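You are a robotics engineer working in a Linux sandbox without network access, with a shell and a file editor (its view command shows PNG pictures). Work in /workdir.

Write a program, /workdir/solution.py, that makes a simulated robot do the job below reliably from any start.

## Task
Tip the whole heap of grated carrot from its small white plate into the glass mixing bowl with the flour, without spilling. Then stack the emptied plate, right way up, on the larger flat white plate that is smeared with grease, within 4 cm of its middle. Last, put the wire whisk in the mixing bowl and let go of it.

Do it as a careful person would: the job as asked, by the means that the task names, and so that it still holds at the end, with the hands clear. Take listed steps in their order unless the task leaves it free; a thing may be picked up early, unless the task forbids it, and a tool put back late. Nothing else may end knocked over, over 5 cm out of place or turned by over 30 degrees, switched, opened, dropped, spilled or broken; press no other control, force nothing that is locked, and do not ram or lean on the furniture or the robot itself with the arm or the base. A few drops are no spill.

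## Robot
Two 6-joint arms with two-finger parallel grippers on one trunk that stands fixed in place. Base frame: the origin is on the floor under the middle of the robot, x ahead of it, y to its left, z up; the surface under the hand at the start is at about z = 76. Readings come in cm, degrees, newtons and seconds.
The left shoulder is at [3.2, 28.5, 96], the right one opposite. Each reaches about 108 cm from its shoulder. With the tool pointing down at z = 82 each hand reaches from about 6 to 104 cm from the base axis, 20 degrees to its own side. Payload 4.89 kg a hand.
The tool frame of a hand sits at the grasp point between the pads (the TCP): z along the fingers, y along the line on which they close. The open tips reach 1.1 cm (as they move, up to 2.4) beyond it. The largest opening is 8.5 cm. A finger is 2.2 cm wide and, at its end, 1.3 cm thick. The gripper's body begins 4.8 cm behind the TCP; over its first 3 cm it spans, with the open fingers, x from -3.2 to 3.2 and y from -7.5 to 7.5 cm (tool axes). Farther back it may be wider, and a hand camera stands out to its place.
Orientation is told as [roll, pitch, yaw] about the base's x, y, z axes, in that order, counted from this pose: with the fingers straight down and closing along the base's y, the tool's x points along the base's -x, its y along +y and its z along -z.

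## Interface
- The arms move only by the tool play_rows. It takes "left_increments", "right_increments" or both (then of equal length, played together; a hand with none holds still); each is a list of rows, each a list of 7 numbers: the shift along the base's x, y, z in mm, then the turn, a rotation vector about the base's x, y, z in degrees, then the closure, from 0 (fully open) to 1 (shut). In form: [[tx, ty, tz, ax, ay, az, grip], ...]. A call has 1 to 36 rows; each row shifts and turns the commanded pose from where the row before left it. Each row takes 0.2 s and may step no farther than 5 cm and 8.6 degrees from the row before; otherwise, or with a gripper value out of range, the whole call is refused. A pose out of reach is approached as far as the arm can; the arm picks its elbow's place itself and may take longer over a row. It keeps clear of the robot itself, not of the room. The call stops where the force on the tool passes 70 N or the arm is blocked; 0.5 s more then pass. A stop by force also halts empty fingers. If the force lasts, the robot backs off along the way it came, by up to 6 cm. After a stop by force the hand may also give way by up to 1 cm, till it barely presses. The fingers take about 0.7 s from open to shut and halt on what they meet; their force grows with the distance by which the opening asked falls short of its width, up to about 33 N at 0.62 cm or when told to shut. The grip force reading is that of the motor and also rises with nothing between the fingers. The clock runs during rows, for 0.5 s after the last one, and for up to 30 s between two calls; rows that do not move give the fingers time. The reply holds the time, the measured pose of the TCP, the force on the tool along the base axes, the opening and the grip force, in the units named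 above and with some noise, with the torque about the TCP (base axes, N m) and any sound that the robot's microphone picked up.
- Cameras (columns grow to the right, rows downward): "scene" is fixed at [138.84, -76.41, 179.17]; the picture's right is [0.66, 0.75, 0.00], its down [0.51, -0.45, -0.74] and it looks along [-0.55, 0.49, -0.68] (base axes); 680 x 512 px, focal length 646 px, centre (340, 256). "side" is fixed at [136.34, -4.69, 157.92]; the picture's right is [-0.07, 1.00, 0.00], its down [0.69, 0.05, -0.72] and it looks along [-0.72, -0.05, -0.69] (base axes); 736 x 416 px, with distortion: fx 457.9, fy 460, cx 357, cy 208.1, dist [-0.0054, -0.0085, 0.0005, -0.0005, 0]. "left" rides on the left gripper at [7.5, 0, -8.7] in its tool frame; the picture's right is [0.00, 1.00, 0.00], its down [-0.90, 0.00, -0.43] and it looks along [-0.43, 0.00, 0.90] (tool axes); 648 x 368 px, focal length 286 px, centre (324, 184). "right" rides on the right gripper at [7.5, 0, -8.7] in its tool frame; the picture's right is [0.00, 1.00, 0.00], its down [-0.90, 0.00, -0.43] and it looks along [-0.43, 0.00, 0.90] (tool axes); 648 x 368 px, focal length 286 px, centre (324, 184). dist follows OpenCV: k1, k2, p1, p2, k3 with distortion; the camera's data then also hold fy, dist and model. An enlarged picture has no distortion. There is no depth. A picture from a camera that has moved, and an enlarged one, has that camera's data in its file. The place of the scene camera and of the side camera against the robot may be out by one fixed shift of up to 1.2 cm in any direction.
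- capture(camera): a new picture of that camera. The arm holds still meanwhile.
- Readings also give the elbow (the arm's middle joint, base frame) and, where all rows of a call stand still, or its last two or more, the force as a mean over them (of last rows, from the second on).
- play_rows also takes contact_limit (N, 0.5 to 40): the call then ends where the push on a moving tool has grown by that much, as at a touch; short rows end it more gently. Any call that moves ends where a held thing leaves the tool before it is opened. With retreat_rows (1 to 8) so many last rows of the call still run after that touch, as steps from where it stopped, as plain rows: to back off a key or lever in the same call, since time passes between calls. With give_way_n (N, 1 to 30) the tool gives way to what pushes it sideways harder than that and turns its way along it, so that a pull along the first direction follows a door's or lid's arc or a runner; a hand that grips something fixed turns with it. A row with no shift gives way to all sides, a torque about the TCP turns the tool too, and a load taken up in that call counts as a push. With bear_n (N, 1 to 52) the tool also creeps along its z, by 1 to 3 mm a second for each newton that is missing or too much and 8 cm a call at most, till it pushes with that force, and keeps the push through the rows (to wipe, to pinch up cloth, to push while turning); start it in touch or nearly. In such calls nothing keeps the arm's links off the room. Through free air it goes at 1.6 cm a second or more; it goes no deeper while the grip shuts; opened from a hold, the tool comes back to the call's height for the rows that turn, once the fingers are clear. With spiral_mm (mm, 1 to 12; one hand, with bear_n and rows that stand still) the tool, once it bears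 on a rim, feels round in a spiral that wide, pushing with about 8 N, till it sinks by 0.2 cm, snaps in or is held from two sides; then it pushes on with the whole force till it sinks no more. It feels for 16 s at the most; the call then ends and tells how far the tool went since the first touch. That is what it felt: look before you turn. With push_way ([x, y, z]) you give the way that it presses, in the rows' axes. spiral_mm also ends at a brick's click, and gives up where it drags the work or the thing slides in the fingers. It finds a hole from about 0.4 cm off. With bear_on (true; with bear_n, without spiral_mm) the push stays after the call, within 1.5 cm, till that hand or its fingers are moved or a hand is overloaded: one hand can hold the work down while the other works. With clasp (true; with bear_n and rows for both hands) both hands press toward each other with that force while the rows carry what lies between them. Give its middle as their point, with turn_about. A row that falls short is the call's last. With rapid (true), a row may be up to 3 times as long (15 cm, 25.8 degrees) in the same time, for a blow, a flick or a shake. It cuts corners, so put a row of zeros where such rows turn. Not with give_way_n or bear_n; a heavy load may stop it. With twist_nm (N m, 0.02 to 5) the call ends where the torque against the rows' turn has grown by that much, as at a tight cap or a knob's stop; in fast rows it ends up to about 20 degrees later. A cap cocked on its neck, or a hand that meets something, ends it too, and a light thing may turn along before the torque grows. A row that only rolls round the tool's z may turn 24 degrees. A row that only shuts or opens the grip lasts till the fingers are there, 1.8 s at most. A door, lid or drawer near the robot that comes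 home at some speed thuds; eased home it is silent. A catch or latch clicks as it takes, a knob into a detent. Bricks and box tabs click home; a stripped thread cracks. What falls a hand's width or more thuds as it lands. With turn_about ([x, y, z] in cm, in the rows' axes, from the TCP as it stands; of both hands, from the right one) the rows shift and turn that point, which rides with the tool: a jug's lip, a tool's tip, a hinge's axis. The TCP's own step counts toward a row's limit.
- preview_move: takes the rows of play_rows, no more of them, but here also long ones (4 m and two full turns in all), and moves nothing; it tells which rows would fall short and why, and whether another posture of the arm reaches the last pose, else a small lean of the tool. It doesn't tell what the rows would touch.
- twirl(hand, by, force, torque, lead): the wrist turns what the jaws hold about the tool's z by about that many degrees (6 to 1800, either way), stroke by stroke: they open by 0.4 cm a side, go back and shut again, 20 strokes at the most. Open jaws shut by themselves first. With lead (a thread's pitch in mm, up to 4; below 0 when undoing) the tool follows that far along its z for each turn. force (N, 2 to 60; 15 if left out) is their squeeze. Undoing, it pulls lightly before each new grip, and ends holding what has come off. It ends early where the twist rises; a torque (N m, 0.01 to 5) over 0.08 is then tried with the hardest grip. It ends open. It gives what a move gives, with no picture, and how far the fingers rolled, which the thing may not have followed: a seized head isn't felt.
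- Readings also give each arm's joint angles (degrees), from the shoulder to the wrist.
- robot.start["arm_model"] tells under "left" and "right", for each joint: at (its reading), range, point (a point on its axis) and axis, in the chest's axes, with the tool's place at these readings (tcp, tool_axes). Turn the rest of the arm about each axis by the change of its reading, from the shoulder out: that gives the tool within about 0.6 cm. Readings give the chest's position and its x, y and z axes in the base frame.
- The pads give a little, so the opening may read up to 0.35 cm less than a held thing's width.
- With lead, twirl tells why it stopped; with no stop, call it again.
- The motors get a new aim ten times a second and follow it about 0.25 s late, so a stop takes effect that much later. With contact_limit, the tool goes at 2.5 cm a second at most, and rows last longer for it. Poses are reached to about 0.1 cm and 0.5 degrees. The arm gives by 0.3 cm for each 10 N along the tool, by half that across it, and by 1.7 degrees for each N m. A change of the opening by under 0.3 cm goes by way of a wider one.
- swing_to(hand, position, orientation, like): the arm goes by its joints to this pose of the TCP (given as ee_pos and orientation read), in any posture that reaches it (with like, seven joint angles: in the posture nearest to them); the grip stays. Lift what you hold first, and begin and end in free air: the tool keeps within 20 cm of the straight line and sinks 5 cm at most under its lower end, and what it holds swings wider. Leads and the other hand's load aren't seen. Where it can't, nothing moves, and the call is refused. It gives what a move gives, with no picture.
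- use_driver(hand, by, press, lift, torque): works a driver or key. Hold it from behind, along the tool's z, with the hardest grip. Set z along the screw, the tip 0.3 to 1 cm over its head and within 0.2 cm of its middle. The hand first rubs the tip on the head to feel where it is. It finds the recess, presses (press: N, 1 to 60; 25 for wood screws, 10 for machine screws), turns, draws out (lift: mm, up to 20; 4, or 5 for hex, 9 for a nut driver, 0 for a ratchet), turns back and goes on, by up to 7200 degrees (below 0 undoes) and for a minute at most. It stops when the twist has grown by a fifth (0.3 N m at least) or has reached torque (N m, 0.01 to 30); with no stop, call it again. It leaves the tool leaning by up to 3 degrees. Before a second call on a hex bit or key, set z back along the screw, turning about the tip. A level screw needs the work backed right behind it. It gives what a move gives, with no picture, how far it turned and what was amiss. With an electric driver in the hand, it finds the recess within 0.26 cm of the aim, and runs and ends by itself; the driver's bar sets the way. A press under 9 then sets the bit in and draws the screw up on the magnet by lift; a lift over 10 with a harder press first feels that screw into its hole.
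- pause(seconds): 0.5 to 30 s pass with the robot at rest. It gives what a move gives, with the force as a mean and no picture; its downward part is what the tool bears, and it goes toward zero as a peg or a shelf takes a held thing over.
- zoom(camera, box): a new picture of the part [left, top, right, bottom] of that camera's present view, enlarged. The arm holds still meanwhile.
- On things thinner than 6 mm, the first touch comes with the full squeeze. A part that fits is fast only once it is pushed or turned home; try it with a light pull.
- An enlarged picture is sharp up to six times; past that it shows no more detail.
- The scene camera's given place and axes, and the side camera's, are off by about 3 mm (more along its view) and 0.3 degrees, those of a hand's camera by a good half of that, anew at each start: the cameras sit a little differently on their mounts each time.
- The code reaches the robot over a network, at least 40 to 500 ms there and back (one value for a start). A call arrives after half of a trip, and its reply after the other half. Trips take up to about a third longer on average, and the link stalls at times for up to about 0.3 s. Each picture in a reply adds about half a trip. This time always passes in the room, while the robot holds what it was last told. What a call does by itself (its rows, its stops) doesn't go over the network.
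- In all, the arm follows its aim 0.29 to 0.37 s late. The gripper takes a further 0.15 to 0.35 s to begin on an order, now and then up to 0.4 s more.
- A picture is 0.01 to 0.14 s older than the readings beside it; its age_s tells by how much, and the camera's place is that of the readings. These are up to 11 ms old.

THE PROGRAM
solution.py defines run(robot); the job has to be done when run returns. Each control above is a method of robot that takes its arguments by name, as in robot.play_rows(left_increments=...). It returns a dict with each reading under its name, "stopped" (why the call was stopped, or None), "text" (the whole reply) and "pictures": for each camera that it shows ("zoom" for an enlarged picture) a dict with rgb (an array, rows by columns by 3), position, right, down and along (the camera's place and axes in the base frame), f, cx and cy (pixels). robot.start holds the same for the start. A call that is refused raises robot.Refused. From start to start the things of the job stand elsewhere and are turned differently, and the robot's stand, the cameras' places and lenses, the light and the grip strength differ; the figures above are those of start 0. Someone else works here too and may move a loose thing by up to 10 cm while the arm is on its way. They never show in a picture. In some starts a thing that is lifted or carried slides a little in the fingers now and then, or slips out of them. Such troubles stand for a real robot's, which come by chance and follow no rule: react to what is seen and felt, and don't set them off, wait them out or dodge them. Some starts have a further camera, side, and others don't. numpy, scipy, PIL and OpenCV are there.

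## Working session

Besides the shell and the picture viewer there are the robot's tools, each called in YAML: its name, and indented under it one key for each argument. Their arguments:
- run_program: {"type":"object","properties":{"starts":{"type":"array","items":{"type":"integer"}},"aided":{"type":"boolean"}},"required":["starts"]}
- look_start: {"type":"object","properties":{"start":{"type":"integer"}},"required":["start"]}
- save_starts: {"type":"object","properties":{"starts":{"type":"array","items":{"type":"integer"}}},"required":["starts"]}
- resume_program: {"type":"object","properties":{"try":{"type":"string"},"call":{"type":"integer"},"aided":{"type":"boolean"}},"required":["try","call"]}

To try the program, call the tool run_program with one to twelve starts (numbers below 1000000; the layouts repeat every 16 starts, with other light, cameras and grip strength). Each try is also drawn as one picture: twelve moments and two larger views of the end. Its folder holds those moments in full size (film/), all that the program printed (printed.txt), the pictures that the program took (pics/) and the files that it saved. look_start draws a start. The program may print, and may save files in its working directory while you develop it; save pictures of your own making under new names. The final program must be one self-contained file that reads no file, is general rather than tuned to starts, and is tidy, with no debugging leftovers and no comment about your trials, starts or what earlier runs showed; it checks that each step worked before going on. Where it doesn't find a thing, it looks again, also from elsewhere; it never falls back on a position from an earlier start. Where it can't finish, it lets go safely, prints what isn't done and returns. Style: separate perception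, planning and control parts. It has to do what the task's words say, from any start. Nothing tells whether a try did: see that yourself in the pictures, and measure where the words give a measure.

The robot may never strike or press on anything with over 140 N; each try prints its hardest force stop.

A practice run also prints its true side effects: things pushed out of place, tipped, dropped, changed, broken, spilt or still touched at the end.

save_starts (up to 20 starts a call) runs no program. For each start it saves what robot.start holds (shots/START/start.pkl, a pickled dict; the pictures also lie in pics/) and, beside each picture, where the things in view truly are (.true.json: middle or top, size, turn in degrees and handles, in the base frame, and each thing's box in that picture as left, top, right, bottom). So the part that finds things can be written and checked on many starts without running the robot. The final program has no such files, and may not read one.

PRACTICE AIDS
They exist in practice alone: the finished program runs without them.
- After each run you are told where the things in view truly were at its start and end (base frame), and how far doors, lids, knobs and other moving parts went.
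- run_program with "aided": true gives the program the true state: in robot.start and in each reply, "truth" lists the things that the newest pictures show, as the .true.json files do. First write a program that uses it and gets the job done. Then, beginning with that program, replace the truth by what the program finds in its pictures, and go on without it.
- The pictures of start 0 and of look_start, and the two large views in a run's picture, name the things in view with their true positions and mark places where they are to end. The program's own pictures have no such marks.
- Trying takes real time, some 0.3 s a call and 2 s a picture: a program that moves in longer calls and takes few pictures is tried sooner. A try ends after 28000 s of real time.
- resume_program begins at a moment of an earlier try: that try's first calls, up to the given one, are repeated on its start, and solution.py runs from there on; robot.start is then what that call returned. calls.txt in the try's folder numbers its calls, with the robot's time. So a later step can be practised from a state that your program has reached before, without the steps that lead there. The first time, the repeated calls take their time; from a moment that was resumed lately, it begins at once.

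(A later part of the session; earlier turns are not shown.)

View /workdir/runs/029_start8010/film.png

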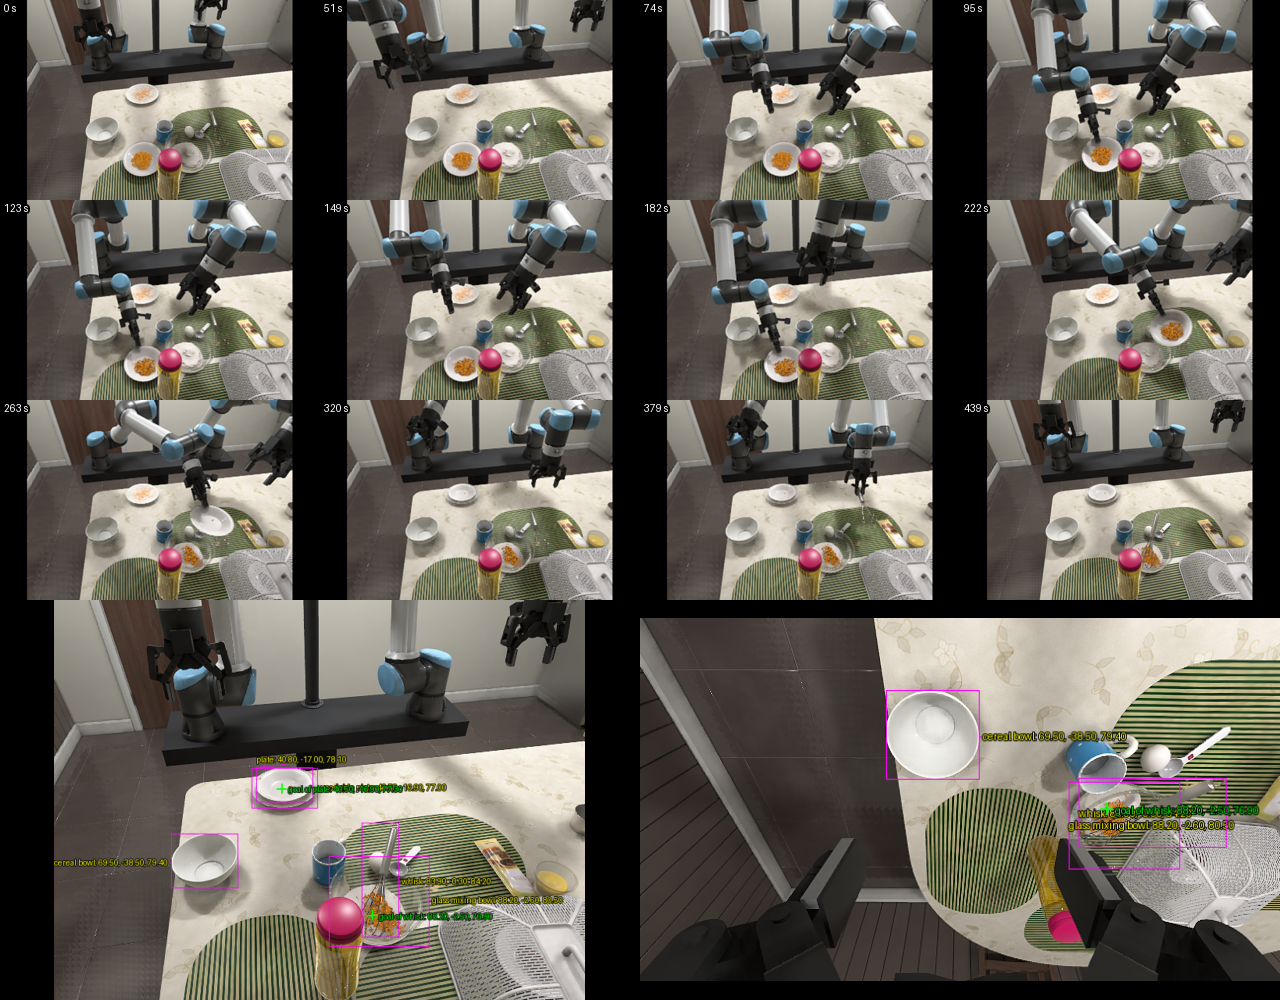

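```bash
cd /workdir && cat > dev/tiles.py <<'EOF'
import glob,cv2,numpy as np,sys
tiles=[]
for d in sorted(glob.glob(f'/workdir/runs/{sys.argv[1]}_start*'),key=lambda d:int(d.split('start')[-1])):
    fs=sorted(glob.glob(d+'/pics/*.png')); names=[f.split('/')[-1] for f in fs]
    # the look at the emptied plate: a lone zoom after two (right, zoom) pairs taken without a move between
    n=[int(x[:3]) for x in names]
    ks=[i for i in range(5,len(names)-2) if 'zoom' in names[i] and 'zoom' in names[i-1] and 'right' in names[i-2] and 'zoom' in names[i-3] and 'right' in names[i+1] and n[i-2]-n[i-3]<=3]
    tiles.append((d.split('start')[-1],fs[ks[-1]] if ks else fs[0],fs[-1]))
def sheet(k,n,name):
    a=[cv2.putText(cv2.resize(cv2.imread(t[k]),(n,n),interpolation=cv2.INTER_AREA),t[0],(5,20),0,0.7,(0,0,255),2) for t in tiles]
    a+=[0*a[0]]*(-len(a)%4); cv2.imwrite('/workdir/tmp/'+name,np.vstack([np.hstack(a[i:i+4]) for i in range(0,len(a),4)]))
sheet(1,300,'left.png'); sheet(2,380,'end.png')
EOF
python3 dev/tiles.py 029
```

```text
(no output)
```

View /workdir/tmp/left.png

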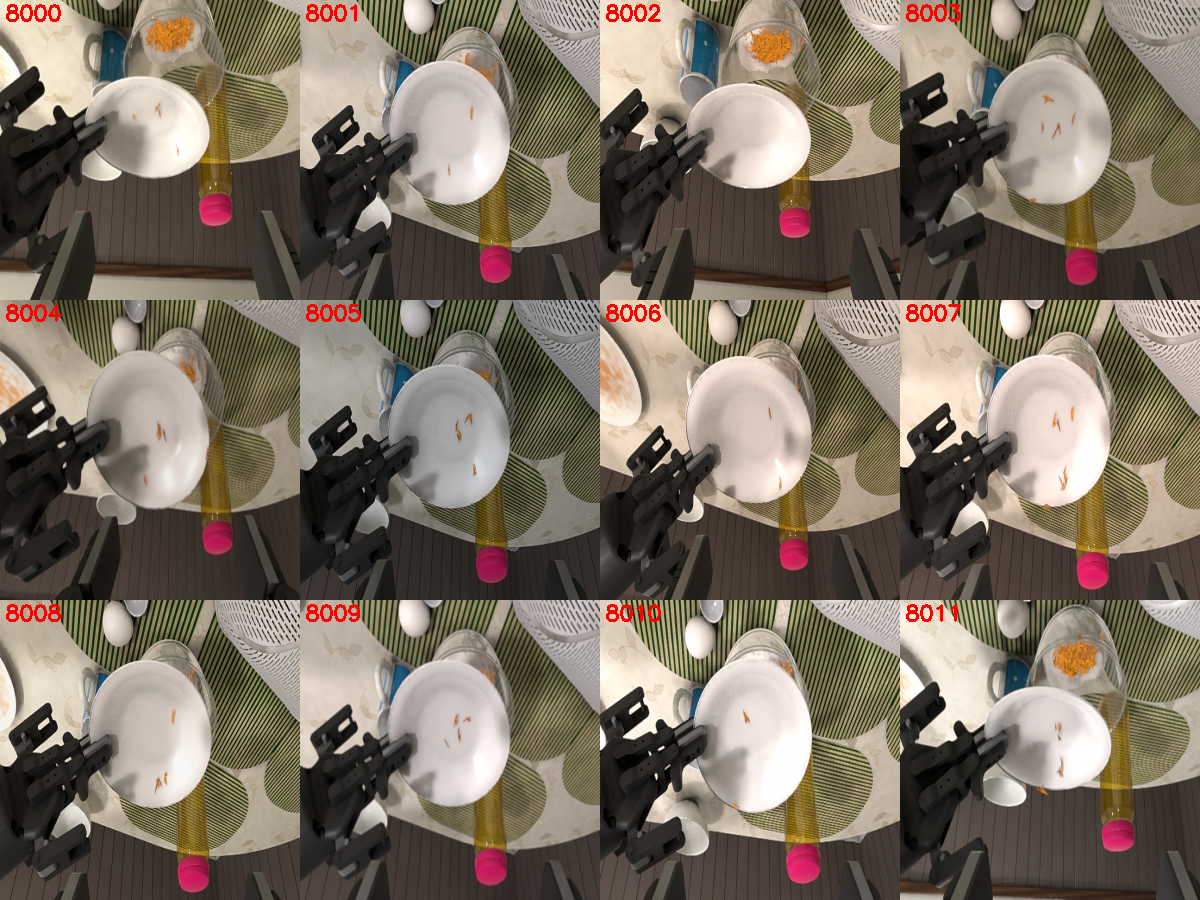

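View /workdir/tmp/end.png

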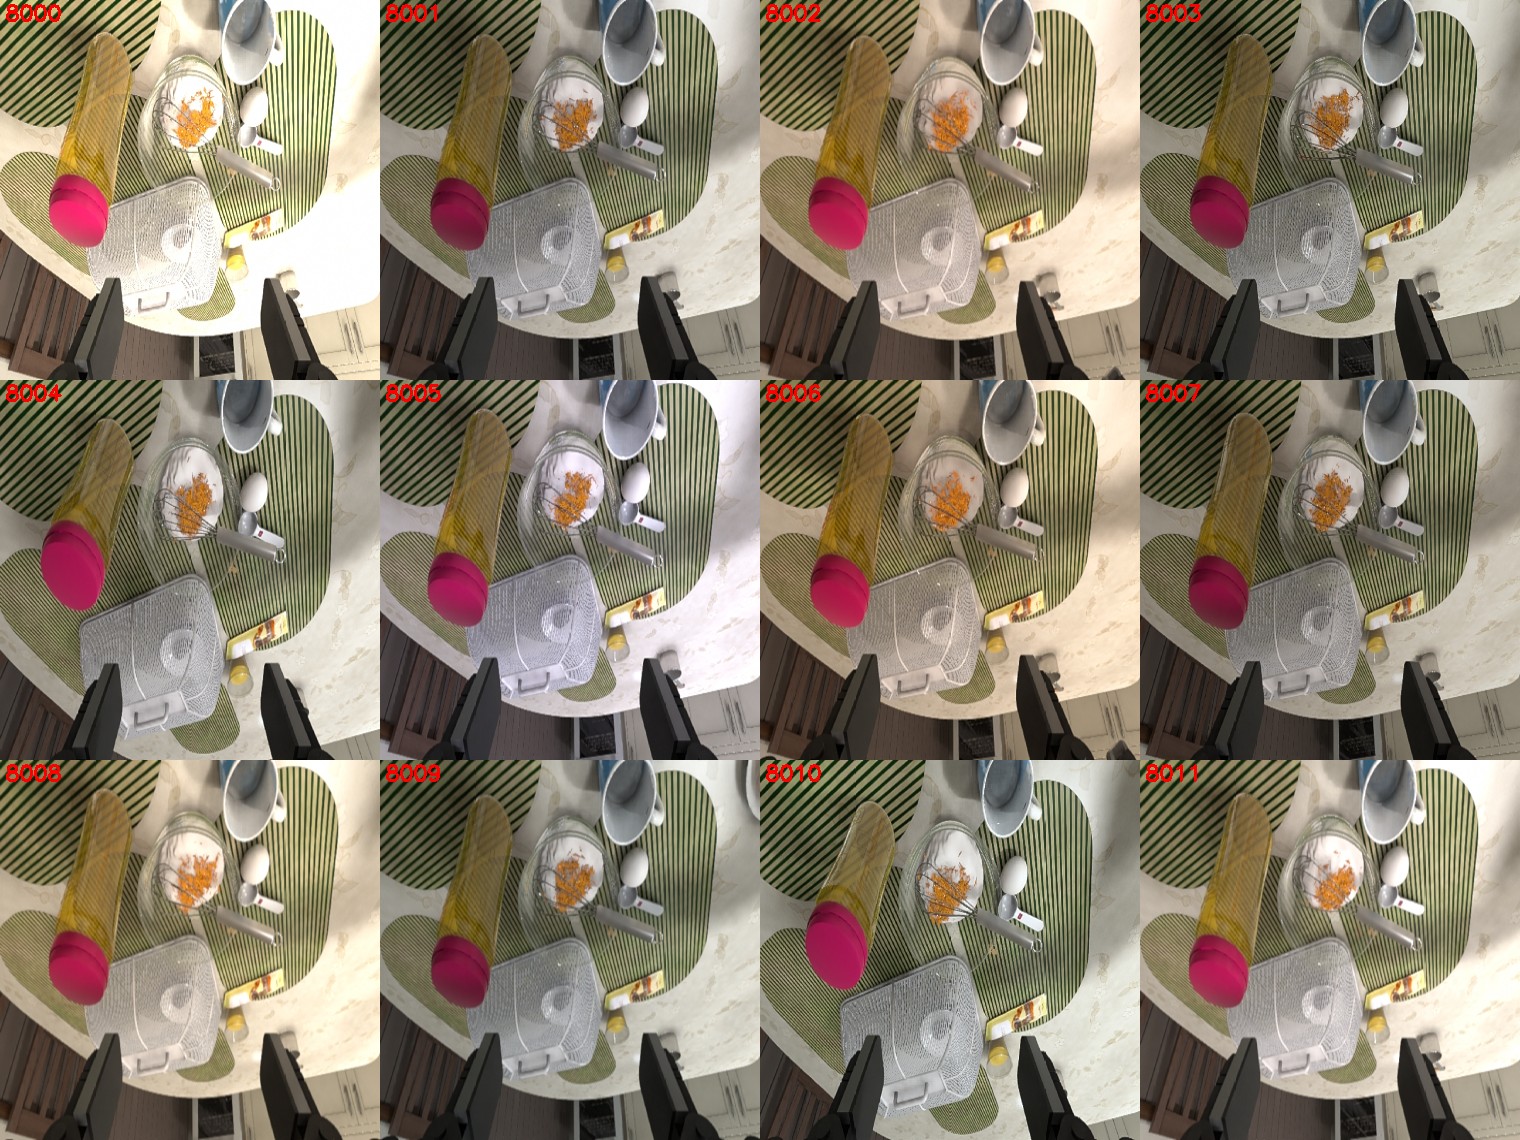

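```bash
cd /workdir && cat dev/shake_tail.py; python3 - <<'EOF'
import cv2,glob,numpy as np
d='/workdir/runs/029_start8003/pics/'
fs=sorted(glob.glob(d+'*.png')); print([f.split('/')[-1][:-4] for f in fs])
a=cv2.imread(d+'000_side.png') if glob.glob(d+'000_side.png') else cv2.imread(d+'000_scene.png')
print(a.shape)
EOF
```

```text
def run(robot):
    import pickle
    st=pickle.load(open('/workdir/shots/0/start.pkl','rb'))
    robot.start={**st,**{k:v for k,v in robot.start.items() if k!='pictures'}}
    job=Job(robot); hand=job.right; hand.gap=0
    grip=min((np.linalg.inv(rim_pinch(s,HELD_DIP,2.8)) for s in(-1,1)),key=lambda g:abs((hand.pose@g)[2,2]+0.5)+ (0 if (hand.pose@g)[2,3]<hand.pose[2,3] else 0.3))
    hand.load=Load(DISH.name,grip,DISH_BALLS,0.15)
    def share(): return round(job.carrot_on_dish(job.eyes.picture(hand)),4)
    def geo():
        D=hand.pose@grip; n=D[:3,2]; axis=np.cross(UP,n); axis/=np.linalg.norm(axis); rim=carry(D,circle(8.45)); return D,axis,rim[rim[:,2].argmin()]
    def tilt(d,up=0,back=0):
        D,axis,lip=geo(); P=shift(lip+up*UP-back*np.cross(axis,UP))@turn(axis,d)@shift(-lip)@hand.pose
        hand.play(eased([hand.pose,P],2,4)); D,axis,lip=geo(); print('tilt',round(np.degrees(np.arccos(D[2,2]))),'lip',lip.round(1),share())
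    def shake(path,tag=''):
        t=hand.reading['time_s']; s=hand.play(path,rapid=True); print('  shake',tag,s,round(hand.reading['time_s']-t,1),share())
    def vert(a,n=4,rest=0):
        low=hand.pose; return [low]+([shift(a*UP)@low]+[low]*(1+rest))*n+[low]*3
    tilt(0)
    TEST
['000_left', '000_right', '000_scene', '000_side', '002_right', '004_left', '007_right', '009_left', '012_right', '014_left', '023_right', '024_zoom', '030_right', '031_zoom', '038_right', '039_zoom', '042_right', '043_zoom', '047_right', '048_zoom', '052_zoom', '054_zoom', '059_right', '060_zoom', '063_right', '064_zoom', '066_right', '067_zoom', '070_right', '071_zoom', '072_right', '073_zoom', '076_zoom', '080_right', '081_zoom', '086_right', '087_zoom', '093_right', '094_zoom', '098_zoom', '103_left', '113_left', '114_zoom', '118_left', '119_zoom', '130_left', '131_zoom']
(416, 736, 3)
```

```bash
cd /workdir && python3 - <<'EOF'
import cv2,glob,numpy as np
d='/workdir/runs/029_start8003/pics/'
r=lambda n,s=(520,520):cv2.resize(cv2.imread(d+n+'.png'),s,interpolation=cv2.INTER_AREA)
top=np.hstack([r('024_zoom'),r('048_zoom'),r('076_zoom')])
b=[cv2.resize(cv2.imread(d+n+'.png'),(780,443)) for n in('047_right','072_right')]
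cv2.imwrite('tmp/a.png',np.vstack([top,np.hstack(b)]))
EOF
```

```text
(no output)
```

View /workdir/tmp/a.png

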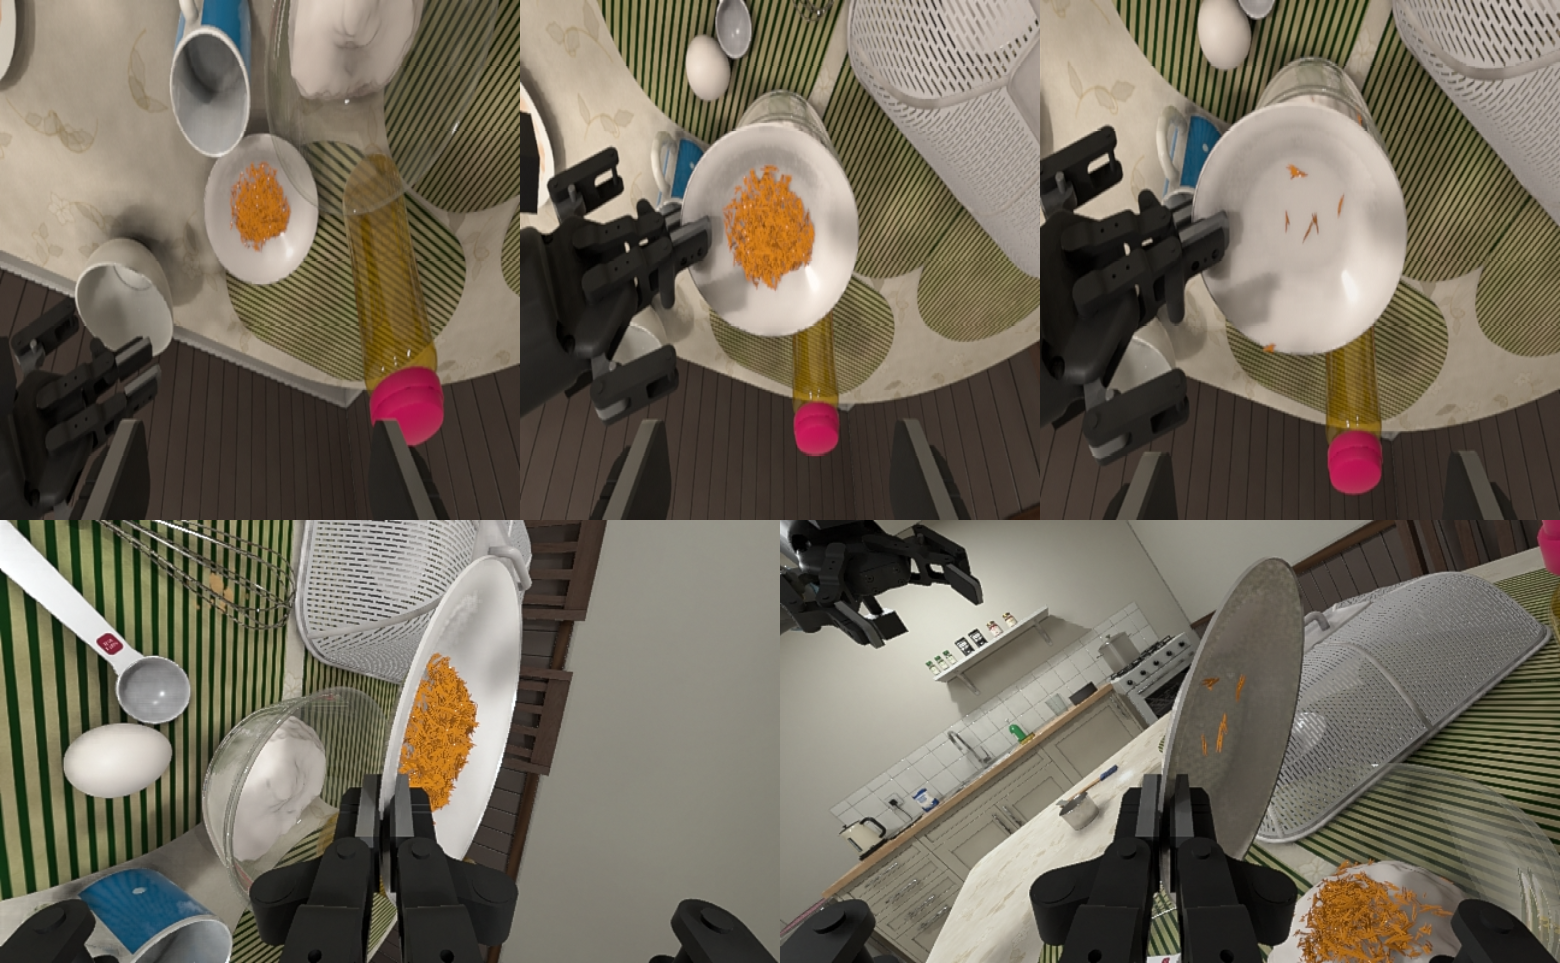

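run_program:
  starts: [8012,8013,8014,8015,123450,234573,345678,456784,567895,678905,789012,890127]
  aided: false

```text
start 8012: the program ran to its end; ended at 398 s after 142 calls; force stops 0; side effects: none; picture: runs/030_start8012/film.png
truly, at the start (base frame, cm): plate middle [95.9, -21.8, 77.6], turned -90.0 degrees; glass mixing bowl middle [98.3, -2.5, 80.5], turned -90.0 degrees; used side plate middle [51.9, -12.3, 77.0], turned 52.0 degrees; whisk middle [84.4, 16.2, 77.9], turned -11.0 degrees
truly, at the end (base frame, cm): plate middle [52.4, -12.3, 78.1], turned -110.0 degrees; glass mixing bowl middle [98.2, -2.6, 80.5], turned -90.0 degrees; used side plate middle [51.9, -12.3, 77.0], turned 52.0 degrees; whisk middle [93.8, -0.5, 84.4], turned -26.0 degrees; cereal bowl middle [79.5, -38.5, 79.4], turned -90.0 degrees
Trying to tip the carrot into the bowl: the plate was sliding out of the fingers.
Trying to put the whisk in the bowl: the whisk slipped out of the fingers.
The job is done.

start 8013: the program ran to its end; ended at 302 s after 105 calls; force stops 0; side effects: none; picture: runs/030_start8013/film.png
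truly, at the start (base frame, cm): plate middle [90.9, -21.8, 77.6], turned -90.0 degrees; glass mixing bowl middle [93.3, -2.5, 80.5], turned -90.0 degrees; used side plate middle [52.3, -20.2, 77.0], turned 152.0 degrees; whisk middle [79.4, 16.2, 77.9], turned -11.0 degrees; cereal bowl middle [74.5, -38.5, 79.4], turned -90.0 degrees; mug middle [78.8, -9.0, 80.4], turned 134.0 degrees
truly, at the end (base frame, cm): plate middle [52.6, -20.4, 78.1], turned -107.0 degrees; glass mixing bowl middle [93.3, -2.6, 80.5], turned -90.0 degrees; used side plate middle [52.3, -20.2, 77.0], turned 152.0 degrees; whisk middle [88.9, -0.4, 84.4], turned -28.0 degrees; cereal bowl middle [74.5, -38.5, 79.4], turned -90.0 degrees
The job is done.

start 8014: the program ran to its end; ended at 301 s after 108 calls; force stops 0; side effects: none; picture: runs/030_start8014/film.png
truly, at the start (base frame, cm): plate middle [90.9, -16.7, 77.6], turned -90.0 degrees; glass mixing bowl middle [93.3, 2.5, 80.5], turned -90.0 degrees; used side plate middle [50.6, -11.7, 77.0], turned -20.0 degrees; whisk middle [79.4, 21.2, 77.9], turned -11.0 degrees; striped place mat middle [79.5, 21.3, 76.1], turned -90.0 degrees; measuring spoon middle [79.6, 14.7, 77.1], turned 131.0 degrees
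truly, at the end (base frame, cm): plate middle [50.7, -11.5, 78.1], turned -93.0 degrees; glass mixing bowl middle [93.2, 2.5, 80.5], turned -90.0 degrees; used side plate middle [50.6, -11.7, 77.0], turned -20.0 degrees; whisk middle [88.7, 4.4, 84.4], turned -25.0 degrees; cereal bowl middle [74.5, -33.5, 79.4], turned -90.0 degrees
The job is done.

start 8015: the program ran to its end; ended at 360 s after 112 calls; force stops 0; side effects: none; picture: runs/030_start8015/film.png
truly, at the start (base frame, cm): plate middle [90.9, -26.8, 77.6], turned -90.0 degrees; glass mixing bowl middle [93.3, -7.5, 80.5], turned -90.0 degrees; used side plate middle [51.3, -11.8, 77.0], turned 3.0 degrees; whisk middle [79.4, 11.2, 77.9], turned -11.0 degrees; cereal bowl middle [74.5, -43.5, 79.4], turned -90.0 degrees; mug middle [78.8, -14.0, 80.4], turned 134.0 degrees
truly, at the end (base frame, cm): plate middle [51.5, -11.8, 78.1], turned -92.0 degrees; glass mixing bowl middle [93.2, -7.6, 80.5], turned -90.0 degrees; used side plate middle [51.3, -11.8, 77.0], turned 3.0 degrees; whisk middle [88.9, -5.2, 84.4], turned -30.0 degrees; cereal bowl middle [74.5, -43.5, 79.4], turned -90.0 degrees
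The job is done.

start 123450: the program ran to its end; ended at 305 s after 111 calls; force stops 0; side effects: none; picture: runs/030_start123450/film.png
truly, at the start (base frame, cm): plate middle [85.9, -21.8, 77.6], turned -90.0 degrees; glass mixing bowl middle [88.3, -2.5, 80.5], turned -90.0 degrees; used side plate middle [40.5, -16.9, 77.0], turned 151.0 degrees; whisk middle [74.4, 16.2, 77.9], turned -11.0 degrees; cereal bowl middle [69.5, -38.5, 79.4], turned -90.0 degrees; striped place mat middle [74.6, 16.3, 76.1], turned -90.0 degrees; mug middle [73.8, -9.0, 80.4], turned 134.0 degrees; measuring spoon middle [74.6, 9.7, 77.1], turned 131.0 degrees
truly, at the end (base frame, cm): plate middle [40.8, -17.0, 78.1], turned -116.0 degrees; glass mixing bowl middle [88.2, -2.5, 80.5], turned -90.0 degrees; used side plate middle [40.5, -16.9, 77.0], turned 151.0 degrees; whisk middle [83.7, -0.6, 84.4], turned -29.0 degrees; cereal bowl middle [69.5, -38.5, 79.4], turned -90.0 degrees
The job is done.

start 234573: the program ran to its end; ended at 300 s after 109 calls; force stops 0; side effects: none; picture: runs/030_start234573/film.png
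truly, at the start (base frame, cm): plate middle [90.9, -21.8, 77.6], turned -90.0 degrees; glass mixing bowl middle [93.3, -2.5, 80.5], turned -90.0 degrees; used side plate middle [52.3, -20.2, 77.0], turned 152.0 degrees; whisk middle [79.4, 16.2, 77.9], turned -11.0 degrees; cereal bowl middle [74.5, -38.5, 79.4], turned -90.0 degrees
truly, at the end (base frame, cm): plate middle [52.5, -20.6, 78.1], turned -108.0 degrees; glass mixing bowl middle [93.2, -2.6, 80.5], turned -90.0 degrees; used side plate middle [52.3, -20.2, 77.0], turned 152.0 degrees; whisk middle [88.9, -0.2, 84.4], turned -28.0 degrees; cereal bowl middle [74.5, -38.5, 79.4], turned -90.0 degrees
The job is done.

start 345678: the program ran to its end; ended at 353 s after 127 calls; force stops 0; side effects: none; picture: runs/030_start345678/film.png
truly, at the start (base frame, cm): plate middle [90.9, -16.8, 77.6], turned -90.0 degrees; glass mixing bowl middle [93.3, 2.5, 80.5], turned -90.0 degrees; used side plate middle [50.6, -11.7, 77.0], turned -20.0 degrees; whisk middle [79.4, 21.2, 77.9], turned -11.0 degrees; cereal bowl middle [74.5, -33.5, 79.4], turned -90.0 degrees
truly, at the end (base frame, cm): plate middle [51.1, -11.9, 78.1], turned -117.0 degrees; glass mixing bowl middle [93.2, 2.4, 80.5], turned -90.0 degrees; used side plate middle [50.6, -11.7, 77.0], turned -20.0 degrees; whisk middle [88.7, 4.3, 84.1], turned -25.0 degrees; cereal bowl middle [74.5, -33.5, 79.4], turned -90.0 degrees
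Trying to tip the carrot into the bowl: the plate was sliding out of the fingers.
The job is done.

start 456784: the program ran to its end; ended at 316 s after 104 calls; force stops 0; side effects: none; picture: runs/030_start456784/film.png
truly, at the start (base frame, cm): plate middle [90.9, -26.8, 77.6], turned -90.0 degrees; glass mixing bowl middle [93.3, -7.5, 80.5], turned -90.0 degrees; used side plate middle [47.2, -23.0, 77.0], turned -136.0 degrees; whisk middle [79.4, 11.2, 77.9], turned -11.0 degrees
truly, at the end (base frame, cm): plate middle [47.4, -23.2, 78.1], turned -117.0 degrees; glass mixing bowl middle [93.2, -7.6, 80.5], turned -90.0 degrees; used side plate middle [47.2, -23.0, 77.0], turned -136.0 degrees; whisk middle [88.7, -5.6, 84.3], turned -25.0 degrees; cereal bowl middle [74.5, -43.5, 79.4], turned -90.0 degrees
The job is done.

start 567895: the program ran to its end; ended at 312 s after 110 calls; force stops 0; side effects: none; picture: runs/030_start567895/film.png
truly, at the start (base frame, cm): plate middle [90.9, -16.8, 77.6], turned -90.0 degrees; glass mixing bowl middle [93.3, 2.5, 80.5], turned -90.0 degrees; used side plate middle [48.1, -9.4, 77.0], turned -165.0 degrees; whisk middle [79.4, 21.2, 77.9], turned -11.0 degrees
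truly, at the end (base frame, cm): plate middle [48.3, -9.6, 78.1], turned -92.0 degrees; glass mixing bowl middle [93.2, 2.5, 80.5], turned -90.0 degrees; used side plate middle [48.1, -9.4, 77.0], turned -165.0 degrees; whisk middle [88.7, 4.4, 84.4], turned -24.0 degrees; cereal bowl middle [74.5, -33.5, 79.4], turned -90.0 degrees
The job is done.

start 678905: the program ran to its end; ended at 317 s after 110 calls; force stops 0; side effects: none; picture: runs/030_start678905/film.png
truly, at the start (base frame, cm): plate middle [90.9, -16.8, 77.6], turned -90.0 degrees; glass mixing bowl middle [93.3, 2.5, 80.5], turned -90.0 degrees; used side plate middle [51.2, 3.6, 77.0], turned 80.0 degrees; whisk middle [79.4, 21.2, 77.9], turned -11.0 degrees
truly, at the end (base frame, cm): plate middle [51.3, 3.6, 78.1], turned -92.0 degrees; glass mixing bowl middle [93.2, 2.5, 80.5], turned -90.0 degrees; used side plate middle [51.2, 3.6, 77.0], turned 80.0 degrees; whisk middle [88.7, 4.4, 84.4], turned -25.0 degrees; cereal bowl middle [74.5, -33.5, 79.4], turned -90.0 degrees
The job is done.

start 789012: the program ran to its end; ended at 301 s after 112 calls; force stops 0; side effects: none; picture: runs/030_start789012/film.png
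truly, at the start (base frame, cm): plate middle [85.9, -16.7, 77.6], turned -90.0 degrees; glass mixing bowl middle [88.3, 2.5, 80.5], turned -90.0 degrees; used side plate middle [42.0, -9.3, 77.0], turned 175.0 degrees; whisk middle [74.4, 21.2, 77.9], turned -11.0 degrees; striped place mat middle [74.5, 21.3, 76.1], turned -90.0 degrees; measuring spoon middle [74.6, 14.7, 77.1], turned 131.0 degrees
truly, at the end (base frame, cm): plate middle [42.2, -9.7, 78.1], turned -93.0 degrees; glass mixing bowl middle [88.2, 2.5, 80.5], turned -90.0 degrees; used side plate middle [42.0, -9.3, 77.0], turned 175.0 degrees; whisk middle [83.9, 4.9, 84.4], turned -26.0 degrees; cereal bowl middle [69.5, -33.5, 79.4], turned -90.0 degrees
The job is done.

start 890127: the program ran to its end; ended at 349 s after 114 calls; force stops 0; side effects: none; picture: runs/030_start890127/film.png
truly, at the start (base frame, cm): plate middle [90.9, -26.8, 77.6], turned -90.0 degrees; glass mixing bowl middle [93.3, -7.5, 80.5], turned -90.0 degrees; used side plate middle [51.3, -11.8, 77.0], turned 3.0 degrees; whisk middle [79.4, 11.2, 77.9], turned -11.0 degrees; cereal bowl middle [74.5, -43.5, 79.4], turned -90.0 degrees; mug middle [78.8, -14.0, 80.4], turned 134.0 degrees; striped place mat middle [79.6, 11.3, 76.1], turned -90.0 degrees
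truly, at the end (base frame, cm): plate middle [52.0, -11.6, 78.1], turned -109.0 degrees; glass mixing bowl middle [93.2, -7.6, 80.5], turned -90.0 degrees; used side plate middle [51.3, -11.8, 77.0], turned 3.0 degrees; whisk middle [88.7, -5.5, 84.2], turned -30.0 degrees; cereal bowl middle [74.5, -43.5, 79.4], turned -90.0 degrees
The job is done.
```

```bash
cd /workdir && python3 dev/tiles.py 030 && python3 - <<'EOF'
import glob,cv2,numpy as np
a=[]
for d in sorted(glob.glob('/workdir/runs/030_start*'),key=lambda d:int(d.split('start')[-1])):
    f=sorted(glob.glob(d+'/film/*.png'))[-1]; im=cv2.imread(f); im=cv2.resize(im,(480,int(480*im.shape[0]/im.shape[1])),interpolation=cv2.INTER_AREA)
    im=cv2.copyMakeBorder(im,0,max(0,362-im.shape[0]),0,0,0)[:362]
    a.append(cv2.putText(im,d.split('start')[-1],(5,20),0,0.7,(0,0,255),2))
cv2.imwrite('tmp/fin.png',np.vstack([np.hstack(a[i:i+4]) for i in range(0,12,4)]))
EOF
cmp solution.py runs/030_start8012/solution.py && echo same
```

```text
same
```

View /workdir/tmp/left.png

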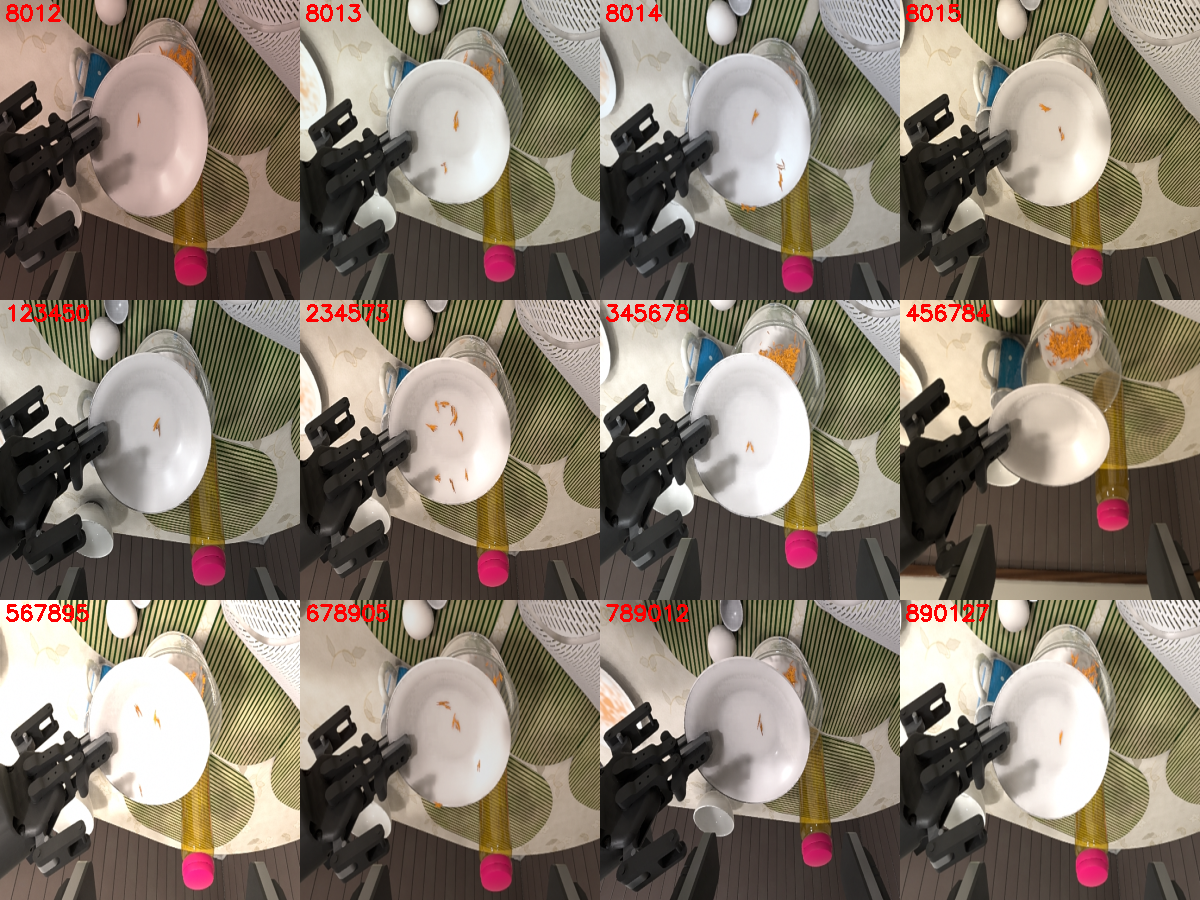

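View /workdir/tmp/end.png

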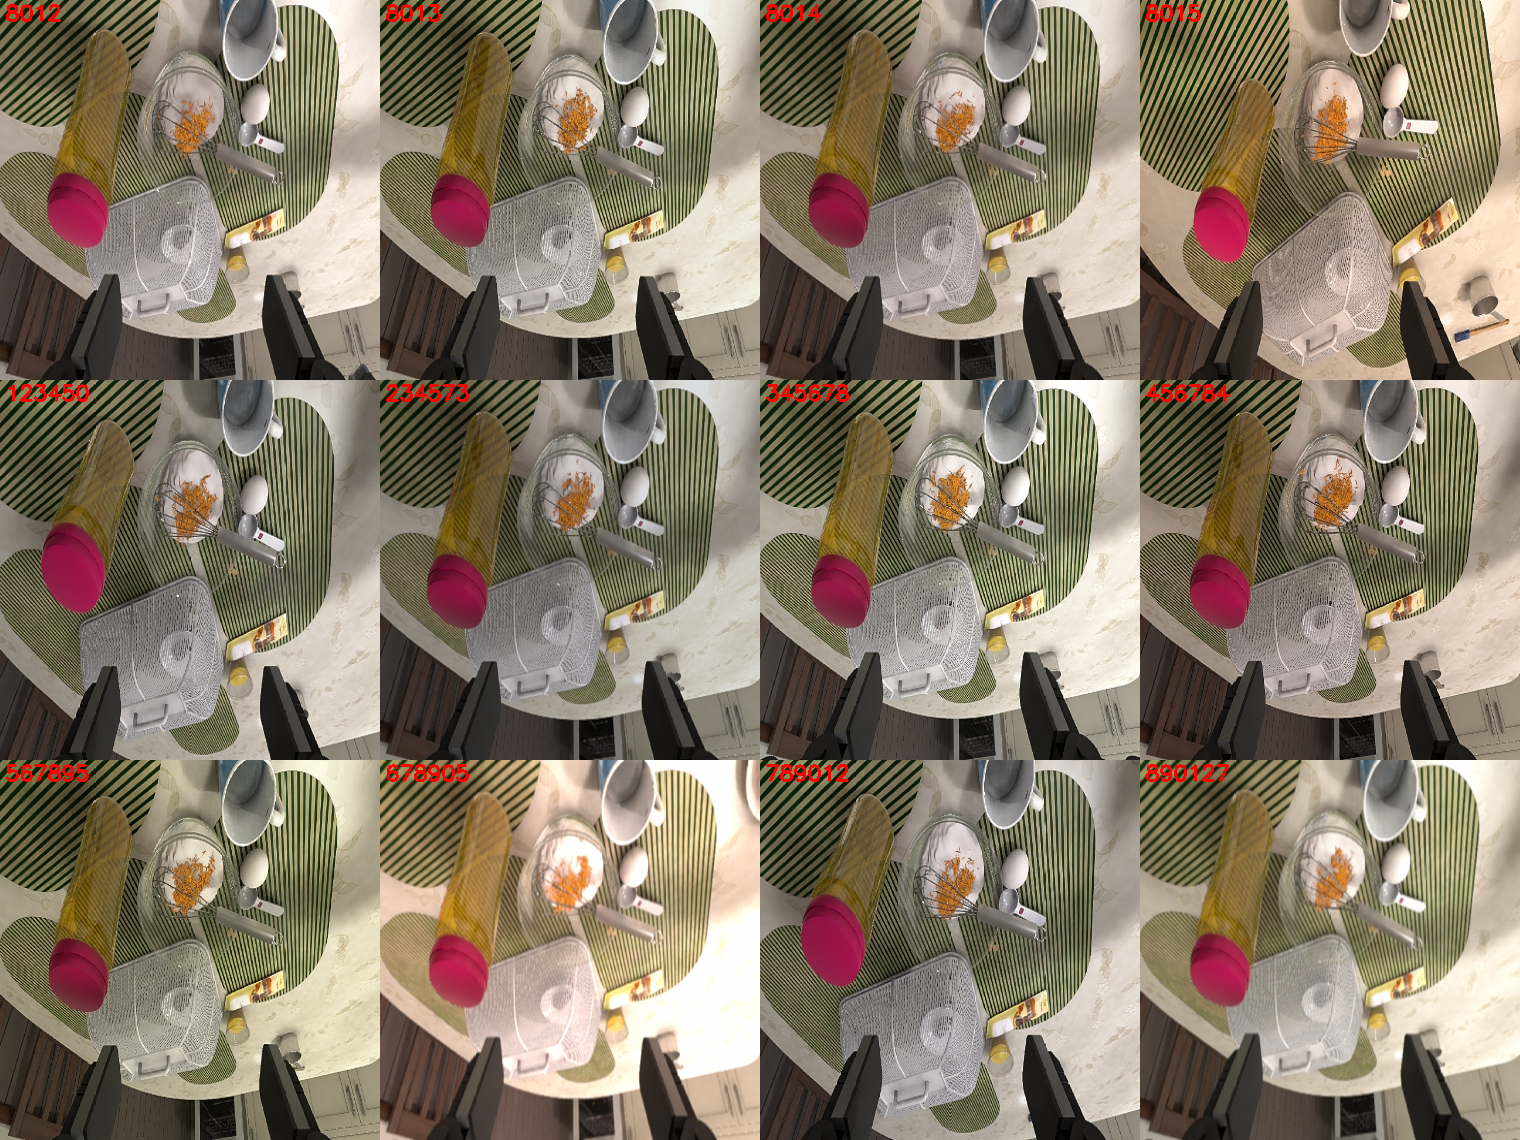

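View /workdir/tmp/fin.png

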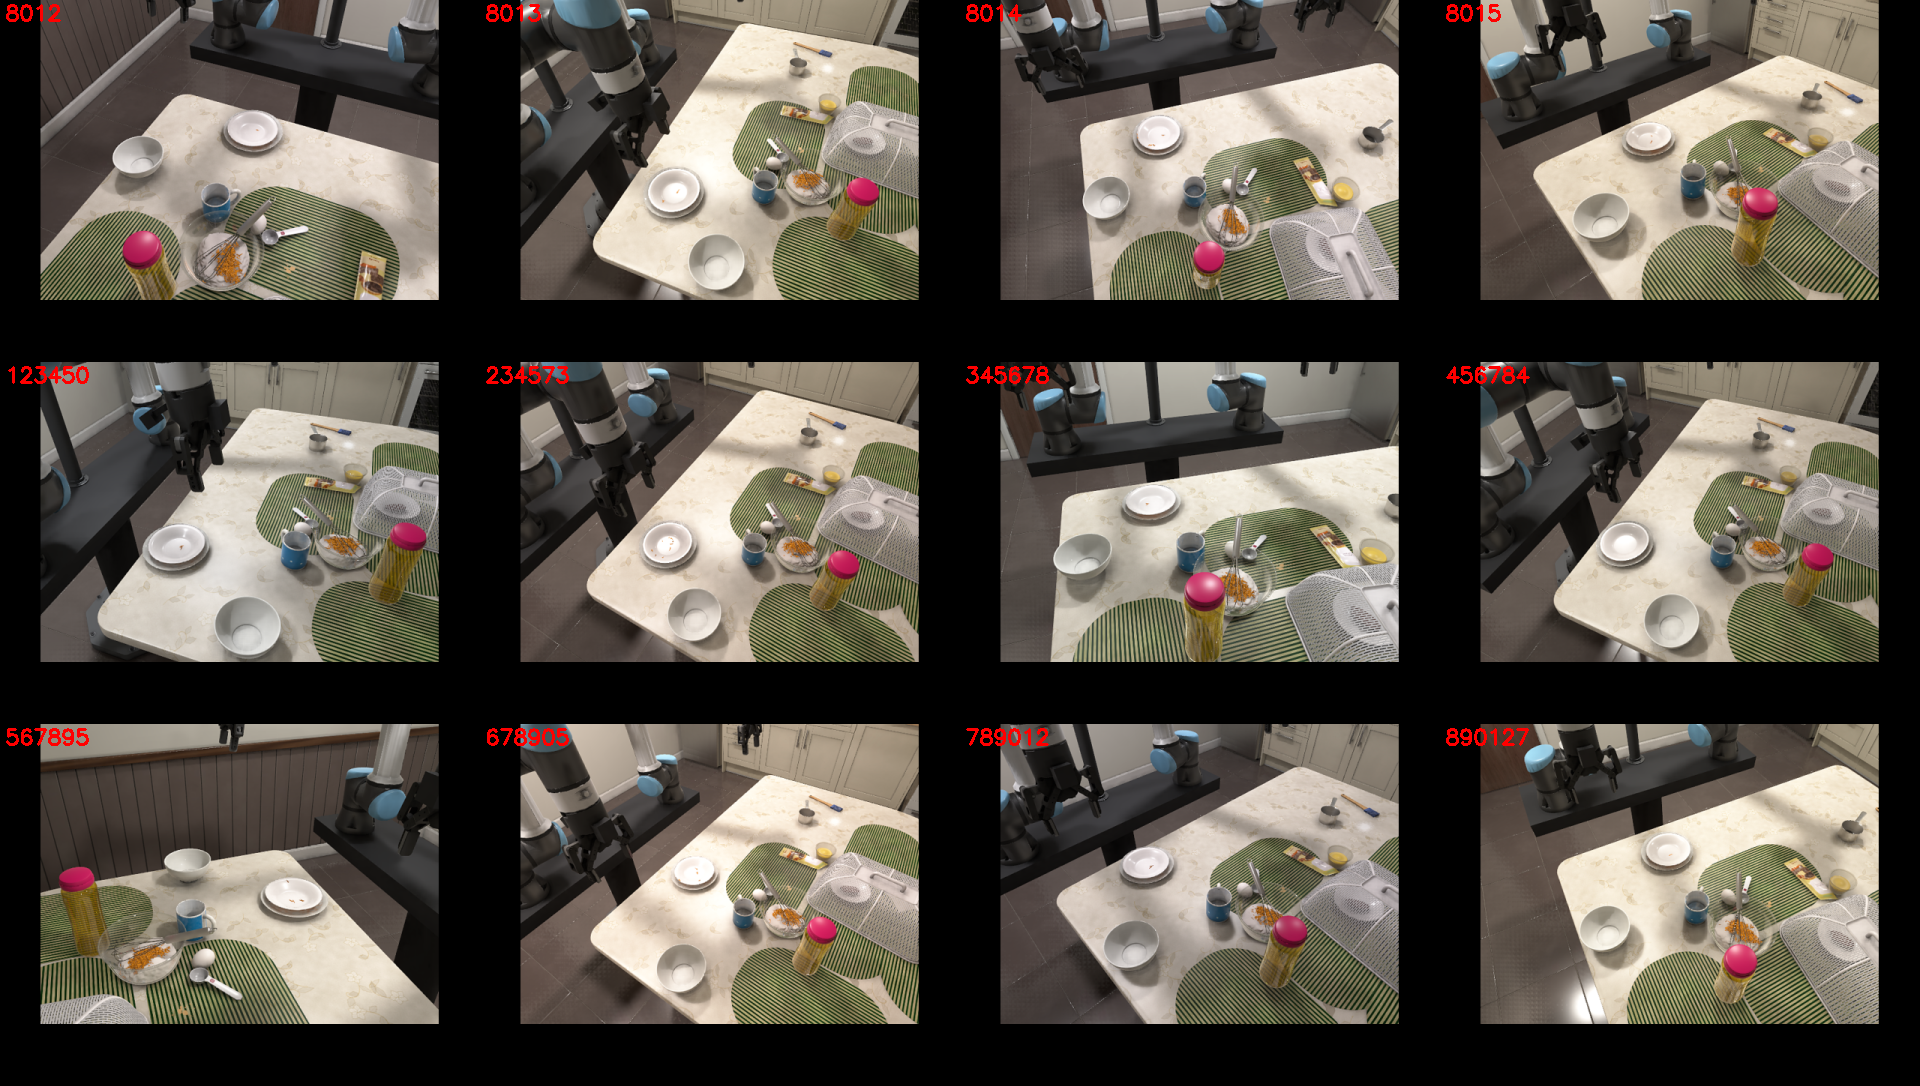

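```bash
cd /workdir && sed -n 36,68p runs/030_start234573/calls.txt | tr '\n' ';'; ls runs/030_start234573/pics | grep png | tr '\n' ' '; cat dev/tail.py | head -60
```

```text
36 110.3 s capture;37 110.5 s zoom;38 119.0 s play_rows;39 120.3 s play_rows;40 120.5 s zoom;41 124.6 s play_rows;42 124.7 s zoom;43 130.2 s play_rows;44 135.0 s play_rows;45 137.2 s play_rows;46 137.3 s capture;47 137.5 s zoom;48 144.4 s play_rows;49 144.5 s capture;50 144.7 s zoom;51 151.8 s play_rows;52 151.9 s capture;53 152.1 s zoom;54 159.3 s play_rows;55 159.4 s capture;56 159.6 s zoom;57 164.3 s capture;58 164.5 s zoom;59 171.8 s play_rows;60 171.9 s zoom;61 176.2 s play_rows;62 181.4 s play_rows;63 181.5 s capture;64 181.7 s zoom;65 190.4 s play_rows;66 192.0 s play_rows;67 194.8 s play_rows;68 194.9 s capture;000_left.png 000_right.png 000_scene.png 000_side.png 002_right.png 004_left.png 007_right.png 009_left.png 012_right.png 014_left.png 023_right.png 024_zoom.png 030_right.png 031_zoom.png 038_right.png 039_zoom.png 042_right.png 043_zoom.png 047_right.png 048_zoom.png 052_zoom.png 054_zoom.png 060_right.png 061_zoom.png 063_right.png 065_zoom.png 067_right.png 068_zoom.png 071_right.png 072_zoom.png 073_right.png 074_zoom.png 077_zoom.png 081_right.png 082_zoom.png 087_right.png 088_zoom.png 094_right.png 095_zoom.png 099_zoom.png 104_left.png 114_left.png 115_zoom.png 119_left.png 120_zoom.png 132_left.png 133_zoom.png 

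import pickle as _pk, inspect as _in
_N=open('notes.txt','w'); _T={}; _J=[]
_NAMES={'carrot plate':'plate','mixing bowl':'glass mixing bowl','greasy plate':'used side plate'}
def _who(): return '/'.join(f.function for f in _in.stack(0)[2:6] if f.function not in('<lambda>','<genexpr>','<listcomp>','persist','run','approach','_w'))
def _note(*a): print(*a,file=_N,flush=True)
class _Spy:
    def __init__(s,r): s._r=r; s.start=r.start; s.Refused=r.Refused; s._take(r.start)
    def _take(s,rep):
        for t in rep.get('truth') or []: _T[t['name']]=t
        return rep
    def __getattr__(s,n): return lambda **k: s._take(getattr(s._r,n)(**k))
_bp=best_places; _fits=[]
def best_places(views,thing,reach,cell,count=1):
    r=_bp(views,thing,reach,cell,count); _fits.append(r[0][0])
    if 'afar' in _who(): _note('afar %.2f'%r[0][0])
    return r
_fr=find_round
def find_round(views,thing,reach,*a):
    r=_fr(views,thing,reach,*a); t=_T.get(_NAMES.get(thing.name))
    _note('round',thing.name.replace(' ','_'),_who(),'%.2f %.2f'%(max(_fits[-2:]),min(_fits[-2:])),'none' if r is None else '%.2f %.2f'%((r.x-t['centre'][0],r.y-t['centre'][1]) if t else (r.x-thing.x,r.y-thing.y)))
    return r
_fh=find_held_dish
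def find_held_dish(views,tool,grip):
    g=_fh(views,tool,grip); t=_T.get('plate')
    if g is None: _note('held none')
    else:
        D=tool@g; _note('held',_who(),'depth %.1f'%pinch_depth(g),'change',np.round(place_of(g)-place_of(grip),1),*(['err',np.round((np.array(t['centre'])-carry(D,np.array([-1.45*UP]))[0])@tool[:3,:3],1),'tilt %.0f/%s'%(np.degrees(np.arccos(np.clip(D[2,2],-1,1))),t['tilt'])] if t else []))
    return g
_cs=carrot_share
def carrot_share(*a):
    r=_cs(*a); _note('carrot %.4f'%r); return r
_fw=fit_whisk
def fit_whisk(views,w):
    r=_fw(views,w); who=_who()
    if 'find_whisk' not in who: _note('whiskfit',who,'%.2f'%r[0],np.round(place_of(np.linalg.inv(w)@r[1]),1))
    else: _fits.append(r[0])
    return r
_fk=find_whisk
def find_whisk(views,around,reach):
    r=_fk(views,around,reach); t=_T.get('whisk')
    _note('whisk',_who(),np.round(sorted(_fits[-6:])[::-1][:3],2),'none' if r is None else (np.round(carry(np.linalg.inv(r),np.array([t['centre']]))[0][:2]-(5.95,-0.12),2),round((azimuth_of(r[:3,0])-t['yaw']+90)%180-90,1)) if t else '')
    return r
_feel=Hand.feel
def _f(s,*poses,**k):
    r=_feel(s,*poses,**k); _note('feel',_who(),r,'left %.2f'%np.linalg.norm(place_of(s.pose)-place_of(poses[-1])),'w',s.width); return r
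Hand.feel=_f
_tk=Hand.take
def _t(s,load):
    try: _tk(s,load)
    finally: _note('take',load.name,s.width)
Hand.take=_t
_pl=Hand.play; _last={}
def _p(s,*a,**k):
    try: return _pl(s,*a,**k)
    finally:
        n={'carrot plate':'plate','whisk':'whisk'}.get(s.load.name) if s.load else None
        t={t['name']:t for t in s.reading.get('truth') or []}.get(n)
        if t:
```

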